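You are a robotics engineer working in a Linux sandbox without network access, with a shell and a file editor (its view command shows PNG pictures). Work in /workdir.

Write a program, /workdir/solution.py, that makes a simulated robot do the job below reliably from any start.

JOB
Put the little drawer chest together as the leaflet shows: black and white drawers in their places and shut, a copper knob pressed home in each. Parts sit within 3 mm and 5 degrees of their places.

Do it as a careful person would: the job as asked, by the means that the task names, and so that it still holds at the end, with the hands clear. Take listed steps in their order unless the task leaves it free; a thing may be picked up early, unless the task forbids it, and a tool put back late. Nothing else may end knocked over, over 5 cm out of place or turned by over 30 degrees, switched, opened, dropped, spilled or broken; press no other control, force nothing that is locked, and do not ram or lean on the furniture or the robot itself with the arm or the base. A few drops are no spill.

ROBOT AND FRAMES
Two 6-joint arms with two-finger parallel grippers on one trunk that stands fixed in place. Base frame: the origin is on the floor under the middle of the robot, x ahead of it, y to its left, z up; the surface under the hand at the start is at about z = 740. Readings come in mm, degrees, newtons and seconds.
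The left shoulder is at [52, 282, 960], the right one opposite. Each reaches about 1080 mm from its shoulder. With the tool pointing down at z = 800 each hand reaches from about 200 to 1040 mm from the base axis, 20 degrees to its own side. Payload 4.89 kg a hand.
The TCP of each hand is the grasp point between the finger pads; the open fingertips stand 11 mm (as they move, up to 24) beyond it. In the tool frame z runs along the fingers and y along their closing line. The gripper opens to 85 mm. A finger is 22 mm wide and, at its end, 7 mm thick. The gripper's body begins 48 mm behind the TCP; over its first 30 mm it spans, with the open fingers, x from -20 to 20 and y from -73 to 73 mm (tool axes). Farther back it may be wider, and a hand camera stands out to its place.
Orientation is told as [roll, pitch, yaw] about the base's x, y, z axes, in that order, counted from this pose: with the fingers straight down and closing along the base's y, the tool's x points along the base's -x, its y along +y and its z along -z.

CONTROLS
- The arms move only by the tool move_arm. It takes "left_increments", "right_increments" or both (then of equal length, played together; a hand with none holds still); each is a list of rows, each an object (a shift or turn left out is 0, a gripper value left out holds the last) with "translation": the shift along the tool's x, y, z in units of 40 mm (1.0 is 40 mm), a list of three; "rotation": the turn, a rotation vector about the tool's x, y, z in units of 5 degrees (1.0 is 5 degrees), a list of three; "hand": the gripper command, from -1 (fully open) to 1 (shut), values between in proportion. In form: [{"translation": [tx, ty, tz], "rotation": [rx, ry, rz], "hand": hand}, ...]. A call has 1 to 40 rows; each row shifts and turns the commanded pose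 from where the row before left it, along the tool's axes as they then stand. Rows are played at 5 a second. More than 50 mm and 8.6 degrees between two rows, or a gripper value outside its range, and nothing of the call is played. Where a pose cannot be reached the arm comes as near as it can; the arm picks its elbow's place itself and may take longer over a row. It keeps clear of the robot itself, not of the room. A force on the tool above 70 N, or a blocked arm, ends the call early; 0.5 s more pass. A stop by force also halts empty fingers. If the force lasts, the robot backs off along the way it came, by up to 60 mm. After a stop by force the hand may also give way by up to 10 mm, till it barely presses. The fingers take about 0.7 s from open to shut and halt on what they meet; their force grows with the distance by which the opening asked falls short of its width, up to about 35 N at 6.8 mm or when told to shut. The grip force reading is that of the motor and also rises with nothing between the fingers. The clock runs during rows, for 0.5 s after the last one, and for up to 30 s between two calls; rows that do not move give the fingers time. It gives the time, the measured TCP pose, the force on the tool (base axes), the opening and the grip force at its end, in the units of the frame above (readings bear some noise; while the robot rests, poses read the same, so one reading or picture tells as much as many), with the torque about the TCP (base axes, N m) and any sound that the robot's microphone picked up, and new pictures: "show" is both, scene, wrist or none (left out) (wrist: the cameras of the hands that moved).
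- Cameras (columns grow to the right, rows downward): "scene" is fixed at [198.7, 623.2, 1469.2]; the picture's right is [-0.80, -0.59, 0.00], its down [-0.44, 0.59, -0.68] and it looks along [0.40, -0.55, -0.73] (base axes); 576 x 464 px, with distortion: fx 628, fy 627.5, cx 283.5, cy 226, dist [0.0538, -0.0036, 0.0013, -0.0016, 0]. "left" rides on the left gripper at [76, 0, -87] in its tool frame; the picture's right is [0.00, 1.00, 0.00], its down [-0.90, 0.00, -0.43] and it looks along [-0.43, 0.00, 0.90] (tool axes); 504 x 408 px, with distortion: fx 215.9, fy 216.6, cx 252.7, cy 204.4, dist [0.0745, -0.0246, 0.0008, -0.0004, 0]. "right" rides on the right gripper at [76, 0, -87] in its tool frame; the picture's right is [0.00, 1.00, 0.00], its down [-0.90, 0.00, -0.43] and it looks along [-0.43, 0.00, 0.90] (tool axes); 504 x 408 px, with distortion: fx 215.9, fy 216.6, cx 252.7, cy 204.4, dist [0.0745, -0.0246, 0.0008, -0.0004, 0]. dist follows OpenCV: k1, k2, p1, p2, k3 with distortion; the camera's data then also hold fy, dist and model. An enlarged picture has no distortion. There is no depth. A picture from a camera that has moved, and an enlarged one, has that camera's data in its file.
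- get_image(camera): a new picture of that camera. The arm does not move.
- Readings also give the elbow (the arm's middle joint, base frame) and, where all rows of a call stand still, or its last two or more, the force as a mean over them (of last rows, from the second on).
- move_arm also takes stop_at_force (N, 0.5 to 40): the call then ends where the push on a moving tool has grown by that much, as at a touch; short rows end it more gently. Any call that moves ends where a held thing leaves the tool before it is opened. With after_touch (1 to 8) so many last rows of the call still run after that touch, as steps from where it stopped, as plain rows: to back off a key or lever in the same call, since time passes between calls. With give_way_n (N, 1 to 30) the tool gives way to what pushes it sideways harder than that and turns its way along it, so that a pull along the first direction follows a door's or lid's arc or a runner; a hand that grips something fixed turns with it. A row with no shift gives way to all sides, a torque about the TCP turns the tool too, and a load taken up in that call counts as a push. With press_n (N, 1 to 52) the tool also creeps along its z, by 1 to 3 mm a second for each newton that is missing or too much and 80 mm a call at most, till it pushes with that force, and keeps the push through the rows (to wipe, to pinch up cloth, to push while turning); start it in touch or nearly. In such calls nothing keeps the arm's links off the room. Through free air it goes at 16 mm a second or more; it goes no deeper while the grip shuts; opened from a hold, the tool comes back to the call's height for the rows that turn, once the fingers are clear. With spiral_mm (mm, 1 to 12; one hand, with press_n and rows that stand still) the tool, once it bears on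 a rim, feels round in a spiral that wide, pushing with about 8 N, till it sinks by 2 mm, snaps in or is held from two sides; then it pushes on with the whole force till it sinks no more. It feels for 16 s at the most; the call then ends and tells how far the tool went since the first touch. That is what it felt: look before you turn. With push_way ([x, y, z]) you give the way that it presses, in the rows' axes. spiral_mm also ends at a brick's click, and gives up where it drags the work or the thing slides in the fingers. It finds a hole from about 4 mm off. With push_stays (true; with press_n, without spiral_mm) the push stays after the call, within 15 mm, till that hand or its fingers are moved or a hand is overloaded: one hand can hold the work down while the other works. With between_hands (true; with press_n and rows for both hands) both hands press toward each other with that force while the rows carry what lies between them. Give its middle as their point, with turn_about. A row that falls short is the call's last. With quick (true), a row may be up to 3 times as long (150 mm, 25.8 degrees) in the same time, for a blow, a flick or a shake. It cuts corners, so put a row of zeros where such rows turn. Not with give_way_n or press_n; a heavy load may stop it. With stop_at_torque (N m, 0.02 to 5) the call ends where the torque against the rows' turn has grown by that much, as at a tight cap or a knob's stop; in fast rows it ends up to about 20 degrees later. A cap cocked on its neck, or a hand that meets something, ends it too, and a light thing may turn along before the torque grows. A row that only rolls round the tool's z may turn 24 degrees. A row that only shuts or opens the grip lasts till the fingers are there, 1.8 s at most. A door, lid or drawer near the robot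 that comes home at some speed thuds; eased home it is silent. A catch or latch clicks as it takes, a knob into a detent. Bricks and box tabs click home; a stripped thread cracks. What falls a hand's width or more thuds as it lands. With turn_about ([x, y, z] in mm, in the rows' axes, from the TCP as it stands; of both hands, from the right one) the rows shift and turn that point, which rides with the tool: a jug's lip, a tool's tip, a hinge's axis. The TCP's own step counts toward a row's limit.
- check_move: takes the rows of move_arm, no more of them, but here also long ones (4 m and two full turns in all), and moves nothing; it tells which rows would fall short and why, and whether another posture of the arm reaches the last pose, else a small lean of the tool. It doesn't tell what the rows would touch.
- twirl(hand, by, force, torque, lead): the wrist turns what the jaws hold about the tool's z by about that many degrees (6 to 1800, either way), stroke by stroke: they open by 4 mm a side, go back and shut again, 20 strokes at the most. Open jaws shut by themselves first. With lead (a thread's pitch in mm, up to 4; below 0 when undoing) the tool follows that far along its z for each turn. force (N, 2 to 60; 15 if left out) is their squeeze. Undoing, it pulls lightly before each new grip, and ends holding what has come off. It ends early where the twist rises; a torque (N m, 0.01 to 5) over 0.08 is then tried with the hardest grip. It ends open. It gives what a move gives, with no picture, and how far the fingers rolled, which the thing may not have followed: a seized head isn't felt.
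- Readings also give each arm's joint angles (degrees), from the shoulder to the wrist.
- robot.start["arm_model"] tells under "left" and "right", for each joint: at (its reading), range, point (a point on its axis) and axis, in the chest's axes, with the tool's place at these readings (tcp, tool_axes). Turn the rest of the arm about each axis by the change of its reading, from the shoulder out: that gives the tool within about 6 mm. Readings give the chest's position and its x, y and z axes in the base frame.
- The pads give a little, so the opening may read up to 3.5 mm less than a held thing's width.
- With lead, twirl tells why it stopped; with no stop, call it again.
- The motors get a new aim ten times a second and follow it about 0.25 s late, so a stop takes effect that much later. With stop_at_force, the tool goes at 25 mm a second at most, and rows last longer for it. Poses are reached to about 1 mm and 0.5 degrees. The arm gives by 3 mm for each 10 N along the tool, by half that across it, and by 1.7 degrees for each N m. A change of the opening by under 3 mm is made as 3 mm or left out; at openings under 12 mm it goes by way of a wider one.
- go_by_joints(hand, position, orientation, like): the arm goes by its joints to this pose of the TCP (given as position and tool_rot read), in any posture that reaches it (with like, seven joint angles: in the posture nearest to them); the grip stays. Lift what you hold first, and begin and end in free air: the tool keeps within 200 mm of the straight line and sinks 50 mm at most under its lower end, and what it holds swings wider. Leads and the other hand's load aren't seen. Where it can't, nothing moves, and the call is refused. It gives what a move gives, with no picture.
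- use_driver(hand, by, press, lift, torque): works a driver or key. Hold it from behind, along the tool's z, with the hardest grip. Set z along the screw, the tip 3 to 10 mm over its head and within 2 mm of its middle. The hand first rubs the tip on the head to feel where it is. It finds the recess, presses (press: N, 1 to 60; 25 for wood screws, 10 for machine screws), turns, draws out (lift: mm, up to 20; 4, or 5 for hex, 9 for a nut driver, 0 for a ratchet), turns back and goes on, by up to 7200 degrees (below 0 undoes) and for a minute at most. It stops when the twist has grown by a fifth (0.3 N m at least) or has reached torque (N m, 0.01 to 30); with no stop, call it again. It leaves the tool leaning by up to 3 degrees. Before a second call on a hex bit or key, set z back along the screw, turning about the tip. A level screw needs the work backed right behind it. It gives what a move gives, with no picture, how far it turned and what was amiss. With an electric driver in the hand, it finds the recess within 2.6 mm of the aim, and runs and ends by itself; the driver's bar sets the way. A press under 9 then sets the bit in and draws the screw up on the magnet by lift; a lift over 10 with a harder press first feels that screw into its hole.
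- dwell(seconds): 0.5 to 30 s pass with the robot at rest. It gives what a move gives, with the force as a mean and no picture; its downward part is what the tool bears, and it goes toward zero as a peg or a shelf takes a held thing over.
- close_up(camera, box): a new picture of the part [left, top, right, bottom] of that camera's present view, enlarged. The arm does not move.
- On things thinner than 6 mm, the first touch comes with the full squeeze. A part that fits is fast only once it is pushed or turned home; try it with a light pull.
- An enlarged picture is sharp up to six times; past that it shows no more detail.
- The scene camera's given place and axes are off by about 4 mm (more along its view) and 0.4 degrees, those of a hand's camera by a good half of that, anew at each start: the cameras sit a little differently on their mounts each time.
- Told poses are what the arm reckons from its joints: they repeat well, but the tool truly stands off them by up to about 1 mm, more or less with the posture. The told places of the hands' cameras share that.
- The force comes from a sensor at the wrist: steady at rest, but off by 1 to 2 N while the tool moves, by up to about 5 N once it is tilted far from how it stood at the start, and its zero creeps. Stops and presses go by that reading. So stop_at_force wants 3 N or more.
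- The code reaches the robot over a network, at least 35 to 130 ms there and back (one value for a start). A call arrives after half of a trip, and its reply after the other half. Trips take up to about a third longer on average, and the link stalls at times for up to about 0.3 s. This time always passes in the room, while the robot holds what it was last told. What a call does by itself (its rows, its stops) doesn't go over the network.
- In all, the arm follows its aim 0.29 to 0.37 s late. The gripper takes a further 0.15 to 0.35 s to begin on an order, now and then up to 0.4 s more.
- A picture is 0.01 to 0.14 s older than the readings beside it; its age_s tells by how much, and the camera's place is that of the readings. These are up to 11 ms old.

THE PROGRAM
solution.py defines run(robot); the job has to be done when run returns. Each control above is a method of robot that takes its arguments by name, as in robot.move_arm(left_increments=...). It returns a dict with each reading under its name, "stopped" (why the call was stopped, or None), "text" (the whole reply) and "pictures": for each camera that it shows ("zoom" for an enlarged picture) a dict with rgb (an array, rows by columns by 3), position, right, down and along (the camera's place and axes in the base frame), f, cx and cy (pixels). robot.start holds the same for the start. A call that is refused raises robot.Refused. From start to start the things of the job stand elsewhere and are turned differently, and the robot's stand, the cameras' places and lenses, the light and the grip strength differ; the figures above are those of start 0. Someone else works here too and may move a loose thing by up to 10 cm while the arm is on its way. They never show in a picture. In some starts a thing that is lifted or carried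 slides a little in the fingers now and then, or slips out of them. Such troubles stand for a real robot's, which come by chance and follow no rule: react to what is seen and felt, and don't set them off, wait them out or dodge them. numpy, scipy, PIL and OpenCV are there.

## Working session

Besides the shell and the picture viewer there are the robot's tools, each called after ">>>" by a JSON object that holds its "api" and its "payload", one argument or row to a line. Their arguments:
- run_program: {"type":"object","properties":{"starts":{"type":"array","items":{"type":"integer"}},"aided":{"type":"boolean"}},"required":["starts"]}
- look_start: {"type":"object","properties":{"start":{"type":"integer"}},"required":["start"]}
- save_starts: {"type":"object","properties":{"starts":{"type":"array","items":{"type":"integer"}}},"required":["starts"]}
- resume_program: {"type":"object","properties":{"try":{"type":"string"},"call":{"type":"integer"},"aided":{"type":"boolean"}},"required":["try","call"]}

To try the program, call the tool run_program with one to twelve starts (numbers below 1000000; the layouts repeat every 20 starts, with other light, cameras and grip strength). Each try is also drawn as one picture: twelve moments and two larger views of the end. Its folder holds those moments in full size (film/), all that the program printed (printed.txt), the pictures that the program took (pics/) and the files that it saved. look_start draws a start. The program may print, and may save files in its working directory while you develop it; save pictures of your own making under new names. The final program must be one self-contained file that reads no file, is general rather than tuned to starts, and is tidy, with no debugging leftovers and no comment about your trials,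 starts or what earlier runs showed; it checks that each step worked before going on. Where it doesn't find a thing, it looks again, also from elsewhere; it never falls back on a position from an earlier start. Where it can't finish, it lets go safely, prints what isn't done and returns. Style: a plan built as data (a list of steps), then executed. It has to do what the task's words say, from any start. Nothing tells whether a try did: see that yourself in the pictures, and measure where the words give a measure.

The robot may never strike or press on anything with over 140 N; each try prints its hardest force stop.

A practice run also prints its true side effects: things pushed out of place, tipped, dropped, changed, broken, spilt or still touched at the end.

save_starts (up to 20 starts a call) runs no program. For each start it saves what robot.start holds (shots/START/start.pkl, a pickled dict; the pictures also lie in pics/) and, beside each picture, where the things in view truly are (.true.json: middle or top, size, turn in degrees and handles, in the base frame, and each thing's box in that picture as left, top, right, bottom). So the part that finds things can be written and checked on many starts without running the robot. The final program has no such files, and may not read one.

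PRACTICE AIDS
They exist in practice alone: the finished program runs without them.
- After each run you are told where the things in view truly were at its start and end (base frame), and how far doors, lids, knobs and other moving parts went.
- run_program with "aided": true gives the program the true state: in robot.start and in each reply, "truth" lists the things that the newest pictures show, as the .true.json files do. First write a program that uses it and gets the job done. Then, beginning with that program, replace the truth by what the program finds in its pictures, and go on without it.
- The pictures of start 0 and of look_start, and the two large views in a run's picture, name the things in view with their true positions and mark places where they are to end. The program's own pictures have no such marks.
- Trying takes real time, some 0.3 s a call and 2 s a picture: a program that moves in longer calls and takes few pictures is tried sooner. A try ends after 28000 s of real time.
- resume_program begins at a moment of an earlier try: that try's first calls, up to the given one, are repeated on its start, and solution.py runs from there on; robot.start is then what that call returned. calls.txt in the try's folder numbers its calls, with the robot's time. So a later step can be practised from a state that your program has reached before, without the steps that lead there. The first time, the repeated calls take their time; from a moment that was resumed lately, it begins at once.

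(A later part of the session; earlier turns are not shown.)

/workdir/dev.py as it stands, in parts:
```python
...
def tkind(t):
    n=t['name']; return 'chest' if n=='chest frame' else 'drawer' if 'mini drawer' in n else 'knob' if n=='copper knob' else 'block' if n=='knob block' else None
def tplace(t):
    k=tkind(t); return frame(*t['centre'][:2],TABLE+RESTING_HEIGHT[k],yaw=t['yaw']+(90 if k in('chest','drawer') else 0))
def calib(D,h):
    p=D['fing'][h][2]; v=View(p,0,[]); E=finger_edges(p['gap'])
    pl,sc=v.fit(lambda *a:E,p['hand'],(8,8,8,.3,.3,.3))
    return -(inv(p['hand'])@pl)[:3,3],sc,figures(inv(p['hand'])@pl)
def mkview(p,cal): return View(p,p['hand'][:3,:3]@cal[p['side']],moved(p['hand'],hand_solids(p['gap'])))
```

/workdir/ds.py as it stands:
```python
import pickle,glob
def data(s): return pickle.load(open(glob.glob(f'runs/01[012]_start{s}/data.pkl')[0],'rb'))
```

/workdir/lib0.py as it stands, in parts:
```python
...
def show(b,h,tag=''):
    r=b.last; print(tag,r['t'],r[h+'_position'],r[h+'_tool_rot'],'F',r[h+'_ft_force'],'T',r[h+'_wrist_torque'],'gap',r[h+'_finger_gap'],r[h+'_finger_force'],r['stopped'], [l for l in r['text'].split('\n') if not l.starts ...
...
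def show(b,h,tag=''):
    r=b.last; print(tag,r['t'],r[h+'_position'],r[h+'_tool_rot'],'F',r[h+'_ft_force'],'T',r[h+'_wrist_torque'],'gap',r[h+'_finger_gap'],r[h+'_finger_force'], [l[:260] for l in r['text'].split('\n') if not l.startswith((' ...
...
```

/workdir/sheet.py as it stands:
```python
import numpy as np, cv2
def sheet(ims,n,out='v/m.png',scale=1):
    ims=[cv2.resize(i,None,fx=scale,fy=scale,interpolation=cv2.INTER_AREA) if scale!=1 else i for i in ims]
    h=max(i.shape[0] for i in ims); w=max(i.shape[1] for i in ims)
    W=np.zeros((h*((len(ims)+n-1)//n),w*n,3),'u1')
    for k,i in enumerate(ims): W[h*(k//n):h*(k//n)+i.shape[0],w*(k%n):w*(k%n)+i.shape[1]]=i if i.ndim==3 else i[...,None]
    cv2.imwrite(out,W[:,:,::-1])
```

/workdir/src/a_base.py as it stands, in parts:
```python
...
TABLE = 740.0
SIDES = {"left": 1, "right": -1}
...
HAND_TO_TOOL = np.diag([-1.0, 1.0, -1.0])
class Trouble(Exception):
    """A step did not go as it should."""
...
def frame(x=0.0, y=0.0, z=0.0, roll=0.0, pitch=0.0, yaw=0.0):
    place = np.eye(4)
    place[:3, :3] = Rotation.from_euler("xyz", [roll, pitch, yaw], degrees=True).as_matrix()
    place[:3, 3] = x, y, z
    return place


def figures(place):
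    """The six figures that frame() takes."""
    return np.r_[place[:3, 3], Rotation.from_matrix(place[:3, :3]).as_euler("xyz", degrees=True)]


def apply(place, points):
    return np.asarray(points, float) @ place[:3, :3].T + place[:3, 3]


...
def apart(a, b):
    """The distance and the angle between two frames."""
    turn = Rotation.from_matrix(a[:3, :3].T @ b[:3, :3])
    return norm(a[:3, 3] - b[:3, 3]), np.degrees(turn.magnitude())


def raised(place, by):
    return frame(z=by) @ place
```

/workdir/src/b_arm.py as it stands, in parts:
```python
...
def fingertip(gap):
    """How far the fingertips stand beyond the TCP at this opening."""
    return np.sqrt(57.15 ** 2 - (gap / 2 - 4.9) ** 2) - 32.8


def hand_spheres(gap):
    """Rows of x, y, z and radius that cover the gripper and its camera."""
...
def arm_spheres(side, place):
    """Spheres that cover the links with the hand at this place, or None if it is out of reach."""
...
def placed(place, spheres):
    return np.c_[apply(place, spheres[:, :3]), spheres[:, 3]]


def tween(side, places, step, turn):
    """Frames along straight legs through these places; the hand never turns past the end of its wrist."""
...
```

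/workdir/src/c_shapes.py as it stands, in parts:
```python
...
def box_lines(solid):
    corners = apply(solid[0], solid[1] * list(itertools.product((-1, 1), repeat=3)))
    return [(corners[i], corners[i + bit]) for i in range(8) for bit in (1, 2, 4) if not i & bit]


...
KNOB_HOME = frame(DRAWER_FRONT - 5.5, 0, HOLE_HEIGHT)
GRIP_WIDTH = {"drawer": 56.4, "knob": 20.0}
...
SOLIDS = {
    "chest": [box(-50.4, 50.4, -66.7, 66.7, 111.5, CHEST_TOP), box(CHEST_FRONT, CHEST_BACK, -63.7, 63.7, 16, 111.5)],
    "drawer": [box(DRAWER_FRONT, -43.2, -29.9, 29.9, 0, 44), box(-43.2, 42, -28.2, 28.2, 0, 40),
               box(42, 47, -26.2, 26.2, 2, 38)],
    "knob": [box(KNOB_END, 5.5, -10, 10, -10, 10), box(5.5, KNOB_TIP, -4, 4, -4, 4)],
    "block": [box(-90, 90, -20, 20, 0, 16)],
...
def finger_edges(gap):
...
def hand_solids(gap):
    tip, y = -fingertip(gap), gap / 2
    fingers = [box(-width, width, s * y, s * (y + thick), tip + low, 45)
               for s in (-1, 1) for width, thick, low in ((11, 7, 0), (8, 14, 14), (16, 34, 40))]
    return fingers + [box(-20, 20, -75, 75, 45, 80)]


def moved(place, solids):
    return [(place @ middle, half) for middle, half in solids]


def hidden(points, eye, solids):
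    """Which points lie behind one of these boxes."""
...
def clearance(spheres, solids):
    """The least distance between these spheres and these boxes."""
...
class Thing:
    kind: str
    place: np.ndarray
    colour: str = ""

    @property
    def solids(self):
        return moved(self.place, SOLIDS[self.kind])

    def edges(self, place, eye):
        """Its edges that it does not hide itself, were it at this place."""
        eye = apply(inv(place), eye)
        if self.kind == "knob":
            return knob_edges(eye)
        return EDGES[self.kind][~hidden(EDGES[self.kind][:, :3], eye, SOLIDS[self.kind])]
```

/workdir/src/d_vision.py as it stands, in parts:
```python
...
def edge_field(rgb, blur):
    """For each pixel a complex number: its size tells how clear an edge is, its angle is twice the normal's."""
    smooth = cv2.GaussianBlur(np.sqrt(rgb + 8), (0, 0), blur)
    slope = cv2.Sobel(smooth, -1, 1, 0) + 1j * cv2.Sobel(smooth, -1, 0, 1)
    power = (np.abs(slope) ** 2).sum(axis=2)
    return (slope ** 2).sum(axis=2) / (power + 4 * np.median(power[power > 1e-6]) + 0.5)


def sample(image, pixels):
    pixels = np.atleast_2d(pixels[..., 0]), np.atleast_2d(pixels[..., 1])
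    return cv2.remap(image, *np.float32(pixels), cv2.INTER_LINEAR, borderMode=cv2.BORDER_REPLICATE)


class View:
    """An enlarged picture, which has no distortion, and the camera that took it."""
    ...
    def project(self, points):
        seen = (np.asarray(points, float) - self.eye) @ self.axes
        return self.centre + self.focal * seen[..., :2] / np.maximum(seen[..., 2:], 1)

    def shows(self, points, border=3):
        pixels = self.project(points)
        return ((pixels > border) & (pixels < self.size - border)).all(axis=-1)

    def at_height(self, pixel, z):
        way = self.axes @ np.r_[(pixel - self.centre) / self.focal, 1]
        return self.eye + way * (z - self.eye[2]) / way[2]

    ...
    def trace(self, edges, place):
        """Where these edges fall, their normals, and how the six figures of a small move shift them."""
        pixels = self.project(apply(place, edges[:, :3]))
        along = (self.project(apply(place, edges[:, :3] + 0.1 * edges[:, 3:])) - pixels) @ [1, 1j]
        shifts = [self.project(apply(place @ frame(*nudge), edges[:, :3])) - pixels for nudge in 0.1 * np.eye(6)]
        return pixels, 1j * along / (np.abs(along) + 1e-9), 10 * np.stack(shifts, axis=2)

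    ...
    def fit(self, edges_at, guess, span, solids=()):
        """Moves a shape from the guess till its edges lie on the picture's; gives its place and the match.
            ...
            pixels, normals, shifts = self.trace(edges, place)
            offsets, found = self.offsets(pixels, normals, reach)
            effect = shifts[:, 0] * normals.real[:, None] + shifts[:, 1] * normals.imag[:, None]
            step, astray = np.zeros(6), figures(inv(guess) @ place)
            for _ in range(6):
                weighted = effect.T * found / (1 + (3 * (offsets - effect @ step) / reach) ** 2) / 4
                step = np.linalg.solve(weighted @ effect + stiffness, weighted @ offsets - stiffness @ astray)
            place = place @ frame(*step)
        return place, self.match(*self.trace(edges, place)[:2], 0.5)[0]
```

```bash
cd /workdir; sed -i 's/\*\* 2) - 32.8/** 2) - 32.2/' src/b_arm.py; cat > src/e_spot.py <<'E'
# ---------------------------------------------------------------- spotting things in an overview

CELL, CELLS = 2.0, 400
TOP_FACES = {"chest": (100.8, 133.4, CHEST_TOP), "block": (180, 40, 16), "drawer": (90, 55, 41)}


def from_above(view, height):
    """The view laid flat on a level plane, rows along x and columns along y, and each cell's point."""
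    steps = CELL * (np.arange(CELLS) - CELLS / 2)
    points = view.at_height(view.size / 2, TABLE + height) + np.dstack(np.meshgrid(steps, steps, 0, indexing="ij"))
    return sample(view.rgb, view.project(points)), points


def padded(solids, by):
    return [(middle, half + by) for middle, half in solids]


def uncovered(mask, points, view, solids):
    """The mask without the cells that are out of the view or behind these boxes."""
    mask = mask & view.shows(points)
    mask[mask] = ~hidden(points[mask], view.eye, padded(solids, 4))
    return mask


def spot_faces(view, length, width, height):
    """Frames on the table under level rectangles of this size and height, the clearest first."""
    rgb, points = from_above(view, height)
    field = edge_field(rgb, 0.6) * view.shows(points)
    best, best_yaw = np.zeros((CELLS, CELLS), np.float32), np.zeros((CELLS, CELLS))
    for yaw in range(0, 180, 4):
        turn = cv2.getRotationMatrix2D((CELLS / 2, CELLS / 2), -yaw, 1)
        aligned = cv2.warpAffine(np.float32((field * np.exp(2j * np.radians(yaw))).real), turn, (CELLS, CELLS))
        ends = cv2.dilate(cv2.blur(-aligned, (int(width / CELL), 1)), np.ones((3, 1)))
        sides = cv2.dilate(cv2.blur(aligned, (1, int(length / CELL))), np.ones((1, 3)))
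        four = [np.roll(image, s * round(size / CELL / 2), axis)
                for axis, (image, size) in enumerate(((ends, length), (sides, width))) for s in (-1, 1)]
        score = (np.min(four, axis=0) + np.mean(four, axis=0)) / 2
        score = cv2.warpAffine(score, turn, (CELLS, CELLS), flags=cv2.WARP_INVERSE_MAP | cv2.INTER_LINEAR)
        best_yaw[score > best] = yaw
        best = np.maximum(best, score)
    found = []
    while best.max() > 0.6 and len(found) < 8:
        cell = np.unravel_index(best.argmax(), best.shape)
        found.append(frame(*points[cell][:2], TABLE, yaw=best_yaw[cell]))
        best[norm(points - points[cell], axis=2) < 0.7 * width] = 0
    return found


def redness(rgb):
    return (rgb[..., 0] + 5) / (rgb[..., 2] + 5)


def spot_knobs(view, solids):
    """Frames at the small copper-coloured patches."""
    rgb, points = from_above(view, RESTING_HEIGHT["knob"])
    copper = (redness(rgb) > 1.7 * redness(np.median(view.rgb, axis=(0, 1)))) & (rgb[..., 0] > 1.25 * rgb[..., 1])
    copper = cv2.morphologyEx(np.uint8(uncovered(copper, points, view, solids)), cv2.MORPH_CLOSE, np.ones((3, 3)))
    count, labels = cv2.connectedComponents(copper)
    patches = [points[labels == label] for label in range(1, count)]
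    return [frame(*patch.mean(axis=0)) for patch in patches if 200 < len(patch) * CELL ** 2 < 1400]


def spot_leaflet_feet(view, solids):
    """The two ends of long lines across the table with white paper behind them, the nearest first."""
    rgb, points = from_above(view, 0)
    near, far = np.roll(rgb, 1, axis=0), np.roll(rgb, -2, axis=0)
    step = (far.min(axis=2) > 1.2 * near.min(axis=2)) & (far.min(axis=2) > 0.72 * far.max(axis=2))
    step = uncovered(step & (near[..., 0] < 1.15 * near[..., 1]), points, view, solids)
    lines = cv2.HoughLinesP(np.uint8(step), 1, np.pi / 360, 55, minLineLength=150 / CELL, maxLineGap=4)
    ends = [points[line[0, [1, 3]], line[0, [0, 2]]] for line in ([] if lines is None else lines)]
    return sorted((pair for pair in ends if np.ptp(pair[:, 0]) < 0.25 * np.ptp(pair[:, 1])), key=lambda p: p[:, 0].sum())


def leaflet_solid(foot):
    """A thick slab under the sloping face of a leaflet that stands on this line."""
    a, b = sorted(foot, key=lambda end: end[1])
    yaw = np.degrees(np.arctan2(a[0] - b[0], b[1] - a[1]))
    return moved(frame(*(a + b) / 2, pitch=22, yaw=yaw), [box(-2, 200, *(norm(b - a) / 2 + 8) * np.r_[-1, 1], 0, 300)])[0]


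E
cat > t3.py <<'E'
from dev import *
t0=time.time(); ims=[]; tot={}
for s in range(100,120):
    D=data(s); cal={h:calib(D,h)[0] for h in SIDES}
    T=[Thing(tkind(t),tplace(t)) for t in D['truth'] if tkind(t)]
    lf=[t for t in D['truth'] if 'chest leaflet' in t['name']]
    hits={id(t):0 for t in T}; false={k:0 for k in SOLIDS}; errs=[]; feet=[]
    for p in D['over']:
        v=mkview(p,cal); sol=v.solids+[leaflet_solid(f) for f in feet]
        for f in spot_leaflet_feet(v,sol):
            if hidden(f+[3,0,0],v.eye,padded([leaflet_solid(g) for g in feet],4)).all(): continue
            feet.append(f)
        sol=v.solids+[leaflet_solid(f) for f in feet]
        for k in ('chest','block','drawer','knob'):
            C=spot_knobs(v,sol) if k=='knob' else spot_faces(v,*TOP_FACES[k])
            for c in C:
                if not(250<c[0,3]<950 and -500<c[1,3]<580): continue
                m=[t for t in T if t.kind==k and apart(t.place,c)[0]<10]
                if m: hits[id(m[0])]+=1; e=figures(inv(m[0].place)@c); tot.setdefault(k,[]).append((*e[:2],(e[5]+90)%180-90))
                elif not hidden(apply(c,[[0,0,TOP_FACES.get(k,(0,0,0))[2]]]),v.eye,sol)[0]: false[k]+=1
            sol=sol+[b for t in T if t.kind==k for b in t.solids]
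    print(s,' '.join(t.kind[0]+str(hits[id(t)]) for t in sorted(T,key=lambda t:t.kind)),list(false.values()),[(t['centre'][0]-97,t['centre'][1]-210,t['centre'][1]+210) for t in lf],[(int(f[:,0].mean()),int(f[:,1].min()),int(f[:,1].max())) for f in feet])
for k,e in tot.items(): print(k,np.abs(e).max(0))
print(time.time()-t0)
E
python t3.py
```

```text
100 b4 c1 d4 d2 d2 d2 k5 k6 k5 k6 [0, 1, 0, 0] [(780.0, -119.0, 301.0)] [(780, -29, 250), (716, -244, -68), (669, -237, -53), (992, -479, -247)]
101 b4 c2 d2 d4 d3 d2 k4 k4 k6 k2 [0, 0, 0, 0] [(797.0, -179.0, 241.0)] [(794, -183, 240), (715, -276, -114), (776, -640, -482), (992, -442, -284)]
102 b3 c2 d1 d3 d4 d5 k5 k2 k4 k3 [0, 1, 6, 0] [(844.0, -30.0, 390.0)] [(845, -31, 360), (849, -13, 396), (829, -496, -336), (841, -666, -496)]
103 b3 c1 d3 d4 d2 d4 k3 k5 k3 k3 [0, 1, 3, 0] [(844.0, -168.0, 252.0)] [(839, 16, 248), (844, -163, 248), (768, -281, -113), (829, -646, -482)]
104 b3 c1 d3 d3 d2 d2 k5 k6 k4 k6 [0, 0, 1, 0] [(838.0, -213.0, 207.0)] [(843, -220, 57), (703, 34, 186), (768, -284, -124), (830, -661, -483)]
105 b3 c1 d2 d3 d4 d4 k4 k3 k3 k4 [0, 0, 9, 0] [(786.0, -81.0, 339.0)] [(787, -47, 150), (791, 164, 342), (843, -642, -450)]
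106 b4 c1 d2 d4 d2 d2 k3 k2 k4 k3 [0, 0, 0, 0] [(796.0, -194.0, 226.0)] [(794, -184, 7), (795, -202, 225), (715, -338, -162), (992, -482, -316)]
107 b2 c2 d2 d2 d4 d4 k6 k5 k3 k3 [0, 1, 7, 0] [(896.0, 5.0, 425.0)] [(897, 176, 424), (892, -678, -452)]
108 b3 c1 d3 d4 d4 d4 k4 k5 k5 k4 [0, 0, 3, 0] [(842.0, -120.0, 300.0)] [(839, -121, 224), (841, -125, 302), (767, -243, -63)]
109 b4 c1 d2 d2 d5 d2 k5 k3 k5 k3 [0, 0, 0, 0] [(792.0, -177.0, 243.0)] [(791, -178, 247), (715, -295, -117), (668, -287, -103), (777, -643, -485)]
110 b3 c1 d3 d2 d2 d2 k2 k5 k3 k2 [0, 0, 0, 0] [(794.0, -183.0, 237.0)] [(792, -184, 95), (795, -186, 127), (992, 237, 399), (714, -296, -112), (775, -646, -484)]
111 b4 c2 d1 d2 d2 d1 k3 k0 k4 k4 [0, 4, 1, 0] [(792.0, -120.0, 300.0)] [(792, 55, 267), (790, -118, 41), (673, -244, -74), (675, -244, -58), (990, -478, -238)]
112 b4 c1 d3 d4 d5 d1 k5 k3 k3 k2 [0, 0, 0, 0] [(767.0, -199.0, 221.0)] [(764, -195, 216), (717, -244, -70), (993, -484, -248)]
113 b4 c0 d1 d2 d4 d2 k4 k5 k4 k3 [0, 1, 0, 0] [(796.0, -117.0, 303.0)] [(794, -120, 303), (989, -478, -172)]
114 b2 c1 d1 d2 d2 d2 k3 k5 k0 k2 [1, 0, 7, 0] [(842.0, -70.0, 350.0)] [(769, -177, -17), (841, -71, 352), (723, -192, -6), (842, -670, -500)]
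115 b3 c1 d1 d2 d2 d3 k6 k3 k5 k4 [1, 0, 5, 0] [(849.0, 17.0, 437.0)] [(843, 18, 228), (846, 16, 440), (723, -129, 22), (841, -662, -450)]
116 b4 c2 d3 d2 d3 d2 k2 k4 k5 k6 [0, 0, 3, 0] [(783.0, -146.0, 274.0)] [(786, -50, 151), (779, -610, -438)]
117 b3 c2 d1 d3 d4 d2 k6 k2 k3 k5 [0, 0, 0, 0] [(834.0, -37.0, 383.0)] [(767, -134, 23), (834, -48, 375), (721, -142, 43), (844, -664, -454)]
118 b2 c2 d2 d2 d3 d2 k5 k3 k5 k5 [0, 0, 1, 0] [(849.0, -26.0, 394.0)] [(845, 184, 394), (847, 170, 396), (849, -29, 396), (685, 99, 253), (722, -176, -8), (846, -668, -502)]
119 b4 c1 d2 d2 d3 d2 k6 k3 k3 k3 [0, 0, 2, 0] [(792.0, -120.0, 300.0)] [(793, -122, 303), (714, -244, -74)]
drawer [7.8  5.45 4.  ]
knob [ 9.31  6.01 88.  ]
chest [3.44 3.02 2.  ]
block [4.39 5.25 2.  ]
126.9491331577301
```

```bash
cd /workdir; python - <<'E'
import re
s=open('src/e_spot.py').read()
a=s.index('def spot_leaflet_feet'); b=s.index('def leaflet_solid')
s=s[:a]+'''def spot_leaflet_feet(view, solids):
    """The ends of straight edges across the table that are longer than any part, the nearest first."""
    rgb, points = from_above(view, 0)
    edges = uncovered(edge_field(rgb, 0.6).real < -0.75, points, view, solids)
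    lines = cv2.HoughLinesP(np.uint8(edges), 1, np.pi / 360, 80, minLineLength=200 / CELL, maxLineGap=3)
    ends = [points[line[0, [1, 3]], line[0, [0, 2]]] for line in ([] if lines is None else lines)]
    across = [pair for pair in ends if np.ptp(pair[:, 0]) < 0.25 * np.ptp(pair[:, 1])]
    return sorted(across, key=lambda pair: pair[:, 0].sum())


'''+s[b:]
open('src/e_spot.py','w').write(s)
s=open('src/d_vision.py').read()
s=s.replace('''        return place, self.match(*self.trace(edges, place)[:2], 0.5)[0]
''','''        lengthwise = np.abs(edges[:, 3]) > 0.7
        groups = [group for group in (edges[lengthwise], edges[~lengthwise]) if len(group) >= 10]
        return place, min(self.match(*self.trace(group, place)[:2], 0.5)[0] for group in groups)
''')
open('src/d_vision.py','w').write(s)
s=open('src/c_shapes.py').read()
s=s.replace('''    def edges(self, place, eye):
        """Its edges''','''    @property
    def points(self):
        """Spheres of no size all through it, in its own frame."""
        points = [apply(middle, list(itertools.product(*[np.linspace(-h, h, int(h / 7) + 2) for h in half])))
                  for middle, half in SOLIDS[self.kind]]
        return np.pad(np.vstack(points), ((0, 0), (0, 1)))

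    def edges(self, place, eye):
        """Its edges''')
open('src/c_shapes.py','w').write(s)
E
cat > src/f_scene.py <<'E'
# ---------------------------------------------------------------- what is known of the table

SHUT = -4.5


@dataclass(eq=False)
class Slot:
    """A place in the chest and what has been put there."""
    name: str
    colour: str
    y: float
    z: float
    drawer: Thing = None
    knob: Thing = None
    pressed: bool = False

    def seat(self, chest):
        return chest.place @ frame(SHUT, self.y, self.z)


def leaflet_slots():
    """The drawers' places in the leaflet's order; left and right as seen from the front."""
    return [Slot("bottom left", "black", 31, 19.5), Slot("bottom right", "white", -31, 19.5),
            Slot("top left", "white", 31, 65.5), Slot("top right", "black", -31, 65.5)]


class Scene:
    def __init__(self):
        self.chest = Thing("chest", frame())
        self.slots = leaflet_slots()
        self.loose, self.leaflets = [], []
        self.chest_seen = self.front_known = False

    @property
    def fitted(self):
        return [thing for slot in self.slots for thing in (slot.drawer, slot.knob) if thing]

    @property
    def things(self):
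        return self.loose + ([self.chest] + self.fitted if self.chest_seen else [])

    def solids(self, without=()):
        solids = [solid for thing in self.things if thing not in without for solid in thing.solids]
        return solids + [leaflet_solid(foot) for foot in self.leaflets]

    def lying(self, kind, colour=""):
        return [thing for thing in self.loose if (thing.kind, thing.colour) == (kind, colour)]

    def missing(self):
        """The kinds of part that are still needed and not all found."""
        needed = [("drawer", slot.colour) for slot in self.slots if not slot.drawer]
        needed += [("knob", "") for slot in self.slots if not slot.knob]
        short = {kind for kind, colour in needed if len(self.lying(kind, colour)) < needed.count((kind, colour))}
        return short if self.chest_seen else short | {"chest"}

    def update(self, thing, place):
        """Notes a thing's new place; what sits in it goes along."""
        riders = self.fitted if thing is self.chest else [s.knob for s in self.slots if s.drawer is thing and s.knob]
        for rider in riders:
            rider.place = place @ inv(thing.place) @ rider.place
        thing.place = place

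    def add_leaflet(self, foot, eye):
        """Joins a piece of a leaflet's foot to a known one; lines printed on a known leaflet are left out."""
        for index, known in enumerate(self.leaflets):
            ends = np.array(sorted([*known, *foot], key=lambda end: end[1]))
            line = np.interp(ends[:, 1], ends[[0, -1], 1], ends[[0, -1], 0])
            if np.ptp(ends[:, 1]) < 450 and np.abs(ends[:, 0] - line).max() < 8:
                self.leaflets[index] = ends[[0, -1]]
                return
        if not hidden(foot.mean(axis=0, keepdims=True), eye, [leaflet_solid(known) for known in self.leaflets])[0]:
            self.leaflets.append(foot)


E
cat > src/g_arms.py <<'E'
# ---------------------------------------------------------------- moving and looking

OPEN = 85.0
ROWS_A_CALL = 40


def row(a, b):
    """The row of move_arm that leads from one hand frame to the next."""
    step = inv(a) @ b
    turn = Rotation.from_matrix(step[:3, :3]).as_rotvec(degrees=True)
    return {"translation": (HAND_TO_TOOL @ step[:3, 3] / 40).tolist(), "rotation": (HAND_TO_TOOL @ turn / 5).tolist()}


def at_level(place, z):
    return raised(place, z - place[2, 3])


class Link:
    """The robot and its newest readings."""

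    def __init__(self, robot):
        self.robot, self.reading = robot, robot.start

    def call(self, control, **arguments):
        try:
            self.reading = getattr(self.robot, control)(**arguments)
        except self.robot.Refused as refusal:
            raise Trouble(f"{control} was refused: {refusal}") from refusal
        return self.reading


class Arm:
    def __init__(self, side, link, scene):
        self.side, self.link, self.scene = side, link, scene
        self.other = None
        self.rest = frame(380, 600 * SIDES[side], 1100)
        self.held = self.in_hand = None
        self.heard = ""
        self.lens = link.reading["pictures"][side]
        camera = np.eye(4)
        camera[:3] = np.column_stack([self.lens[key] for key in ("right", "down", "along", "position")])
        self.camera = inv(self.place) @ camera
        self.correction = None

    def reads(self, name):
        return self.link.reading[f"{self.side}_{name}"]

    @property
    def place(self):
        return frame(*self.reads("position"), *self.reads("tool_rot"))

    @property
    def gap(self):
        return self.reads("finger_gap")

    @property
    def parked(self):
        return apart(self.place, self.rest)[0] < 20

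    def room(self, place, gap, solids, other=None, load=None):
        """How far the arm, with a load of spheres in its hand, would stay from these boxes; -inf if out of reach."""
        links = arm_spheres(self.side, place)
        if links is None:
            return -np.inf
        hand = hand_spheres(gap) if load is None else np.r_[hand_spheres(gap), load]
        mine = np.r_[placed(place, hand), links]
        other = self.other.rest if other is None else other
        theirs = np.r_[placed(other, hand_spheres(OPEN)[-5:]), arm_spheres(self.other.side, other)]
        between = norm(mine[:, None, :3] - theirs[:, :3], axis=2) - mine[:, 3:] - theirs[:, 3]
        return min(clearance(mine, solids), between.min() - 15)

    def play(self, rows, **options):
        """Plays rows; tells whether they ran to their end."""
        self.heard = ""
        for start in range(0, len(rows), ROWS_A_CALL):
            reply = self.link.call("move_arm", **{f"{self.side}_increments": rows[start:start + ROWS_A_CALL]}, **options)
            self.heard += " ".join(line for line in reply["text"].splitlines() if line.startswith("heard"))
            if self.held:
                self.held.place = self.place @ self.in_hand
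                if self.gap < GRIP_WIDTH[self.held.kind] - 6:
                    kind, self.held = self.held.kind, None
                    raise Trouble(f"the {kind} slipped out of the {self.side} hand")
            if reply["stopped"]:
                return False
        return True

    def rows(self, places, step, gap=None):
        frames = tween(self.side, [self.place, *places], step, 7.0)
        hand = {} if gap is None else {"hand": 1 - 2 * gap / OPEN}
        return [{**row(a, b), **hand} for a, b in zip(frames, frames[1:])] + [hand] * 2

    def move(self, *places, step=40.0, gap=None):
        """Goes through these places in free air."""
        if not self.play(self.rows(places, step, gap)):
            raise Trouble(f"the {self.side} arm was stopped: {self.link.reading['stopped']}")
        if apart(self.place, places[-1])[0] > 25:
            raise Trouble(f"the {self.side} arm fell short")

    def settle(self, place):
        """Goes exactly to a place nearby."""
        for _ in range(3):
            distance, angle = apart(self.place, place)
            if distance < 0.45 and angle < 0.45:
                return
            self.move(place, step=10)

    def feel(self, place, force, step=5.0):
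        """Goes slowly toward a place; tells whether it got there without meeting this force."""
        return self.play(self.rows([place], step), stop_at_force=force)

    def set_gap(self, gap):
        self.play([{"hand": 1 - 2 * gap / OPEN}])

    def routes(self, goal):
        """Ways to the goal, the best first: an empty hand keeps high, a load stays close over the table."""
        here = self.place
        if self.held:
            floor = here[2, 3] - placed(self.held.place, self.held.points)[:, 2].min() + TABLE
            levels = floor + np.array([12, 30, 56, 135, 220])
        else:
            levels = np.maximum(max(here[2, 3], goal[2, 3]), TABLE + np.array([170, 250, 350]))
        middle = tween(self.side, [here, goal], np.inf, 5.0)
        middle = middle[len(middle) // 2]
        detours = sorted(itertools.product((0, -70, 70, -140, -210), (0, -70, 70, -140, 140)), key=norm)
        for level in levels:
            for x, y in detours:
                way = [here, frame(x, y) @ middle, goal] if x or y else [here, goal]
                yield [at_level(place, level) for place in way]

    def travel(self, goal, gap=None):
        """Goes up or down, across and to the goal, clear of all that is known and of the other arm."""
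        solids = self.scene.solids(without=[self.held])
        load = placed(self.in_hand, self.held.points) if self.held else None
        width = max(self.gap, gap or 0)

        def room(place, boxes):
            return self.room(place, width, boxes, self.other.place, load)

        for route in self.routes(goal):
            wanted = min(8.0, max(2.0, room(route[0], solids) - 1))
            if all(room(place, solids) > wanted for place in tween(self.side, route, 15, 6.0)[::-1]):
                if gap is not None and self.place[2, 3] < TABLE + 150:
                    self.move(route[0])
                return self.move(*route, goal, step=25 if self.held else 40, gap=gap)
        raise Trouble(f"no free way for the {self.side} arm")

    def park(self):
        if not self.parked:
            self.travel(self.rest, gap=OPEN)

    def take_turn(self):
        """Sends the other arm out of the way."""
        self.other.park()

    def close_up(self, window):
        picture = self.link.call("close_up", camera=self.side, box=[int(edge) for edge in window])["pictures"]["zoom"]
        correction = self.place[:3, :3] @ (np.zeros(3) if self.correction is None else self.correction)
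        return View(picture, correction, moved(self.place, hand_solids(self.gap)))

    def look_at(self, thing, around=10.0):
        """A close-up of a thing and this much around it."""
        corners = [end for solid in padded(thing.solids, around) for line in box_lines(solid) for end in line]
        seen = apply(inv(self.place @ self.camera), corners)
        pixels = self.lens["f"] * seen[:, :2] / np.maximum(seen[:, 2:], 20) + [self.lens["cx"], self.lens["cy"]]
        size = np.array(self.lens["rgb"].shape[1::-1])
        low, high = np.clip([pixels.min(axis=0), pixels.max(axis=0)], 0, size)
        half = size / 2 * max(1 / 6, *(high - low) / size)
        middle = np.clip((low + high) / 2, half, size - half)
        return self.close_up([*middle - half, *middle + half])

    def calibrate(self):
        """Finds how the camera sits on its mount from where the open fingers show."""
        self.correction = None
        edges = finger_edges(self.gap)
        place, match = self.close_up([112, 160, 392, 387]).fit(lambda *_: edges, self.place, (8, 8, 8, 0.3, 0.3, 0.3))
        if match < 0.6:
            raise Trouble(f"the {self.side} camera does not show its fingers well")
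        self.correction = -(inv(self.place) @ place)[:3, 3]


E
cat > t4.py <<'E'
from dev import *
def knob_grip(pitch): return frame(3,0,-8.5-22*np.sin(np.radians(pitch)),pitch=pitch)@frame(-11,0,fingertip(20))
def between(r,l,gr,gl):
    a=arm_spheres('right',r); b=arm_spheres('left',l)
    if a is None or b is None: return -99
    A=np.r_[placed(r,hand_spheres(gr)),a]; B=np.r_[placed(l,hand_spheres(gl)),b]
    return (norm(A[:,None,:3]-B[:,:3],axis=2)-A[:,3:]-B[:,3]).min()
for yaw in (-12,0,12):
  print('yaw',yaw,' y:',list(range(-80,241,40)))
  for x in range(480,761,40):
    out=[]
    for y in range(-80,241,40):
        C=frame(x,y,TABLE,yaw=yaw); m=[]
        for sy in (31,-31):
            for z in (19.5,65.5):
                r=C@frame(SHUT,sy,z)@KNOB_HOME@knob_grip(-20)
                l=C@frame(50,sy,z+20,pitch=15)@frame(11,0,fingertip(40)-4)
                m+=[between(r,l,20,40),between(r,raised(l,130),20,40),between(r@frame(-40),l,20,40)]
        out.append(int(min(m)))
    print(x,out)
C=Thing('chest',frame()); 
for p in (-15,-20,-25):
    sol=C.solids+Thing('drawer',frame(SHUT,31,65.5)).solids
    print(p,clearance(placed(frame(SHUT,31,19.5)@KNOB_HOME@knob_grip(p),hand_spheres(20)),sol), clearance(placed(frame(SHUT,31,19.5)@KNOB_HOME@knob_grip(p),hand_spheres(20)[hand_spheres(20)[:,3]>3.6]),sol))
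for p in (10,15,20): print(p,clearance(placed(frame(50,31,39.5,pitch=p)@frame(11,0,fingertip(40)-4),hand_spheres(40)[hand_spheres(40)[:,3]>3.6]),C.solids))
E
python t4.py
```

```text
yaw -12  y: [-80, -40, 0, 40, 80, 120, 160, 200, 240]
480 [55, 55, 55, 55, 55, 55, 55, 55, 48]
520 [55, 55, 55, 55, 55, 55, 55, 55, 55]
560 [55, 55, 55, 55, 55, 55, 55, 55, 48]
600 [-99, 55, 55, 55, 55, 55, 55, 51, 40]
640 [-99, -99, 55, 55, 55, 55, 52, 42, 32]
680 [-99, -99, -99, 55, 55, 53, 43, 33, 23]
720 [-99, -99, -99, -99, -99, 43, 33, 23, 13]
760 [-99, -99, -99, -99, -99, -99, -99, -99, -99]
yaw 0  y: [-80, -40, 0, 40, 80, 120, 160, 200, 240]
480 [55, 55, 55, 55, 55, 55, 55, 55, 50]
520 [55, 55, 55, 55, 55, 55, 55, 55, 55]
560 [55, 55, 55, 55, 55, 55, 55, 55, 55]
600 [55, 55, 55, 55, 55, 55, 55, 55, 55]
640 [-99, -99, 55, 55, 55, 55, 55, 55, 55]
680 [-99, -99, -99, 55, 55, 55, 55, 55, 55]
720 [-99, -99, -99, -99, -99, 55, 55, 55, 55]
760 [-99, -99, -99, -99, -99, -99, -99, -99, 52]
yaw 12  y: [-80, -40, 0, 40, 80, 120, 160, 200, 240]
480 [55, 55, 55, 55, 55, 55, 55, 55, 55]
520 [55, 55, 55, 55, 55, 55, 55, 55, 55]
560 [55, 55, 55, 55, 55, 55, 55, 55, 55]
600 [55, 55, 55, 55, 55, 55, 55, 55, 55]
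640 [-99, 55, 55, 55, 55, 55, 55, 55, 55]
680 [-99, -99, -99, 55, 55, 55, 55, 55, 55]
720 [-99, -99, -99, -99, -99, 55, 55, 55, 55]
760 [-99, -99, -99, -99, -99, -99, -99, -99, 55]
-15 7.086607049870565 10.010560334769707
-20 7.2859946743905155 13.649676932798727
-25 7.451241170720721 14.996554628937623
10 3.18462030809828
15 7.702585505663805
20 8.850170638712044
```

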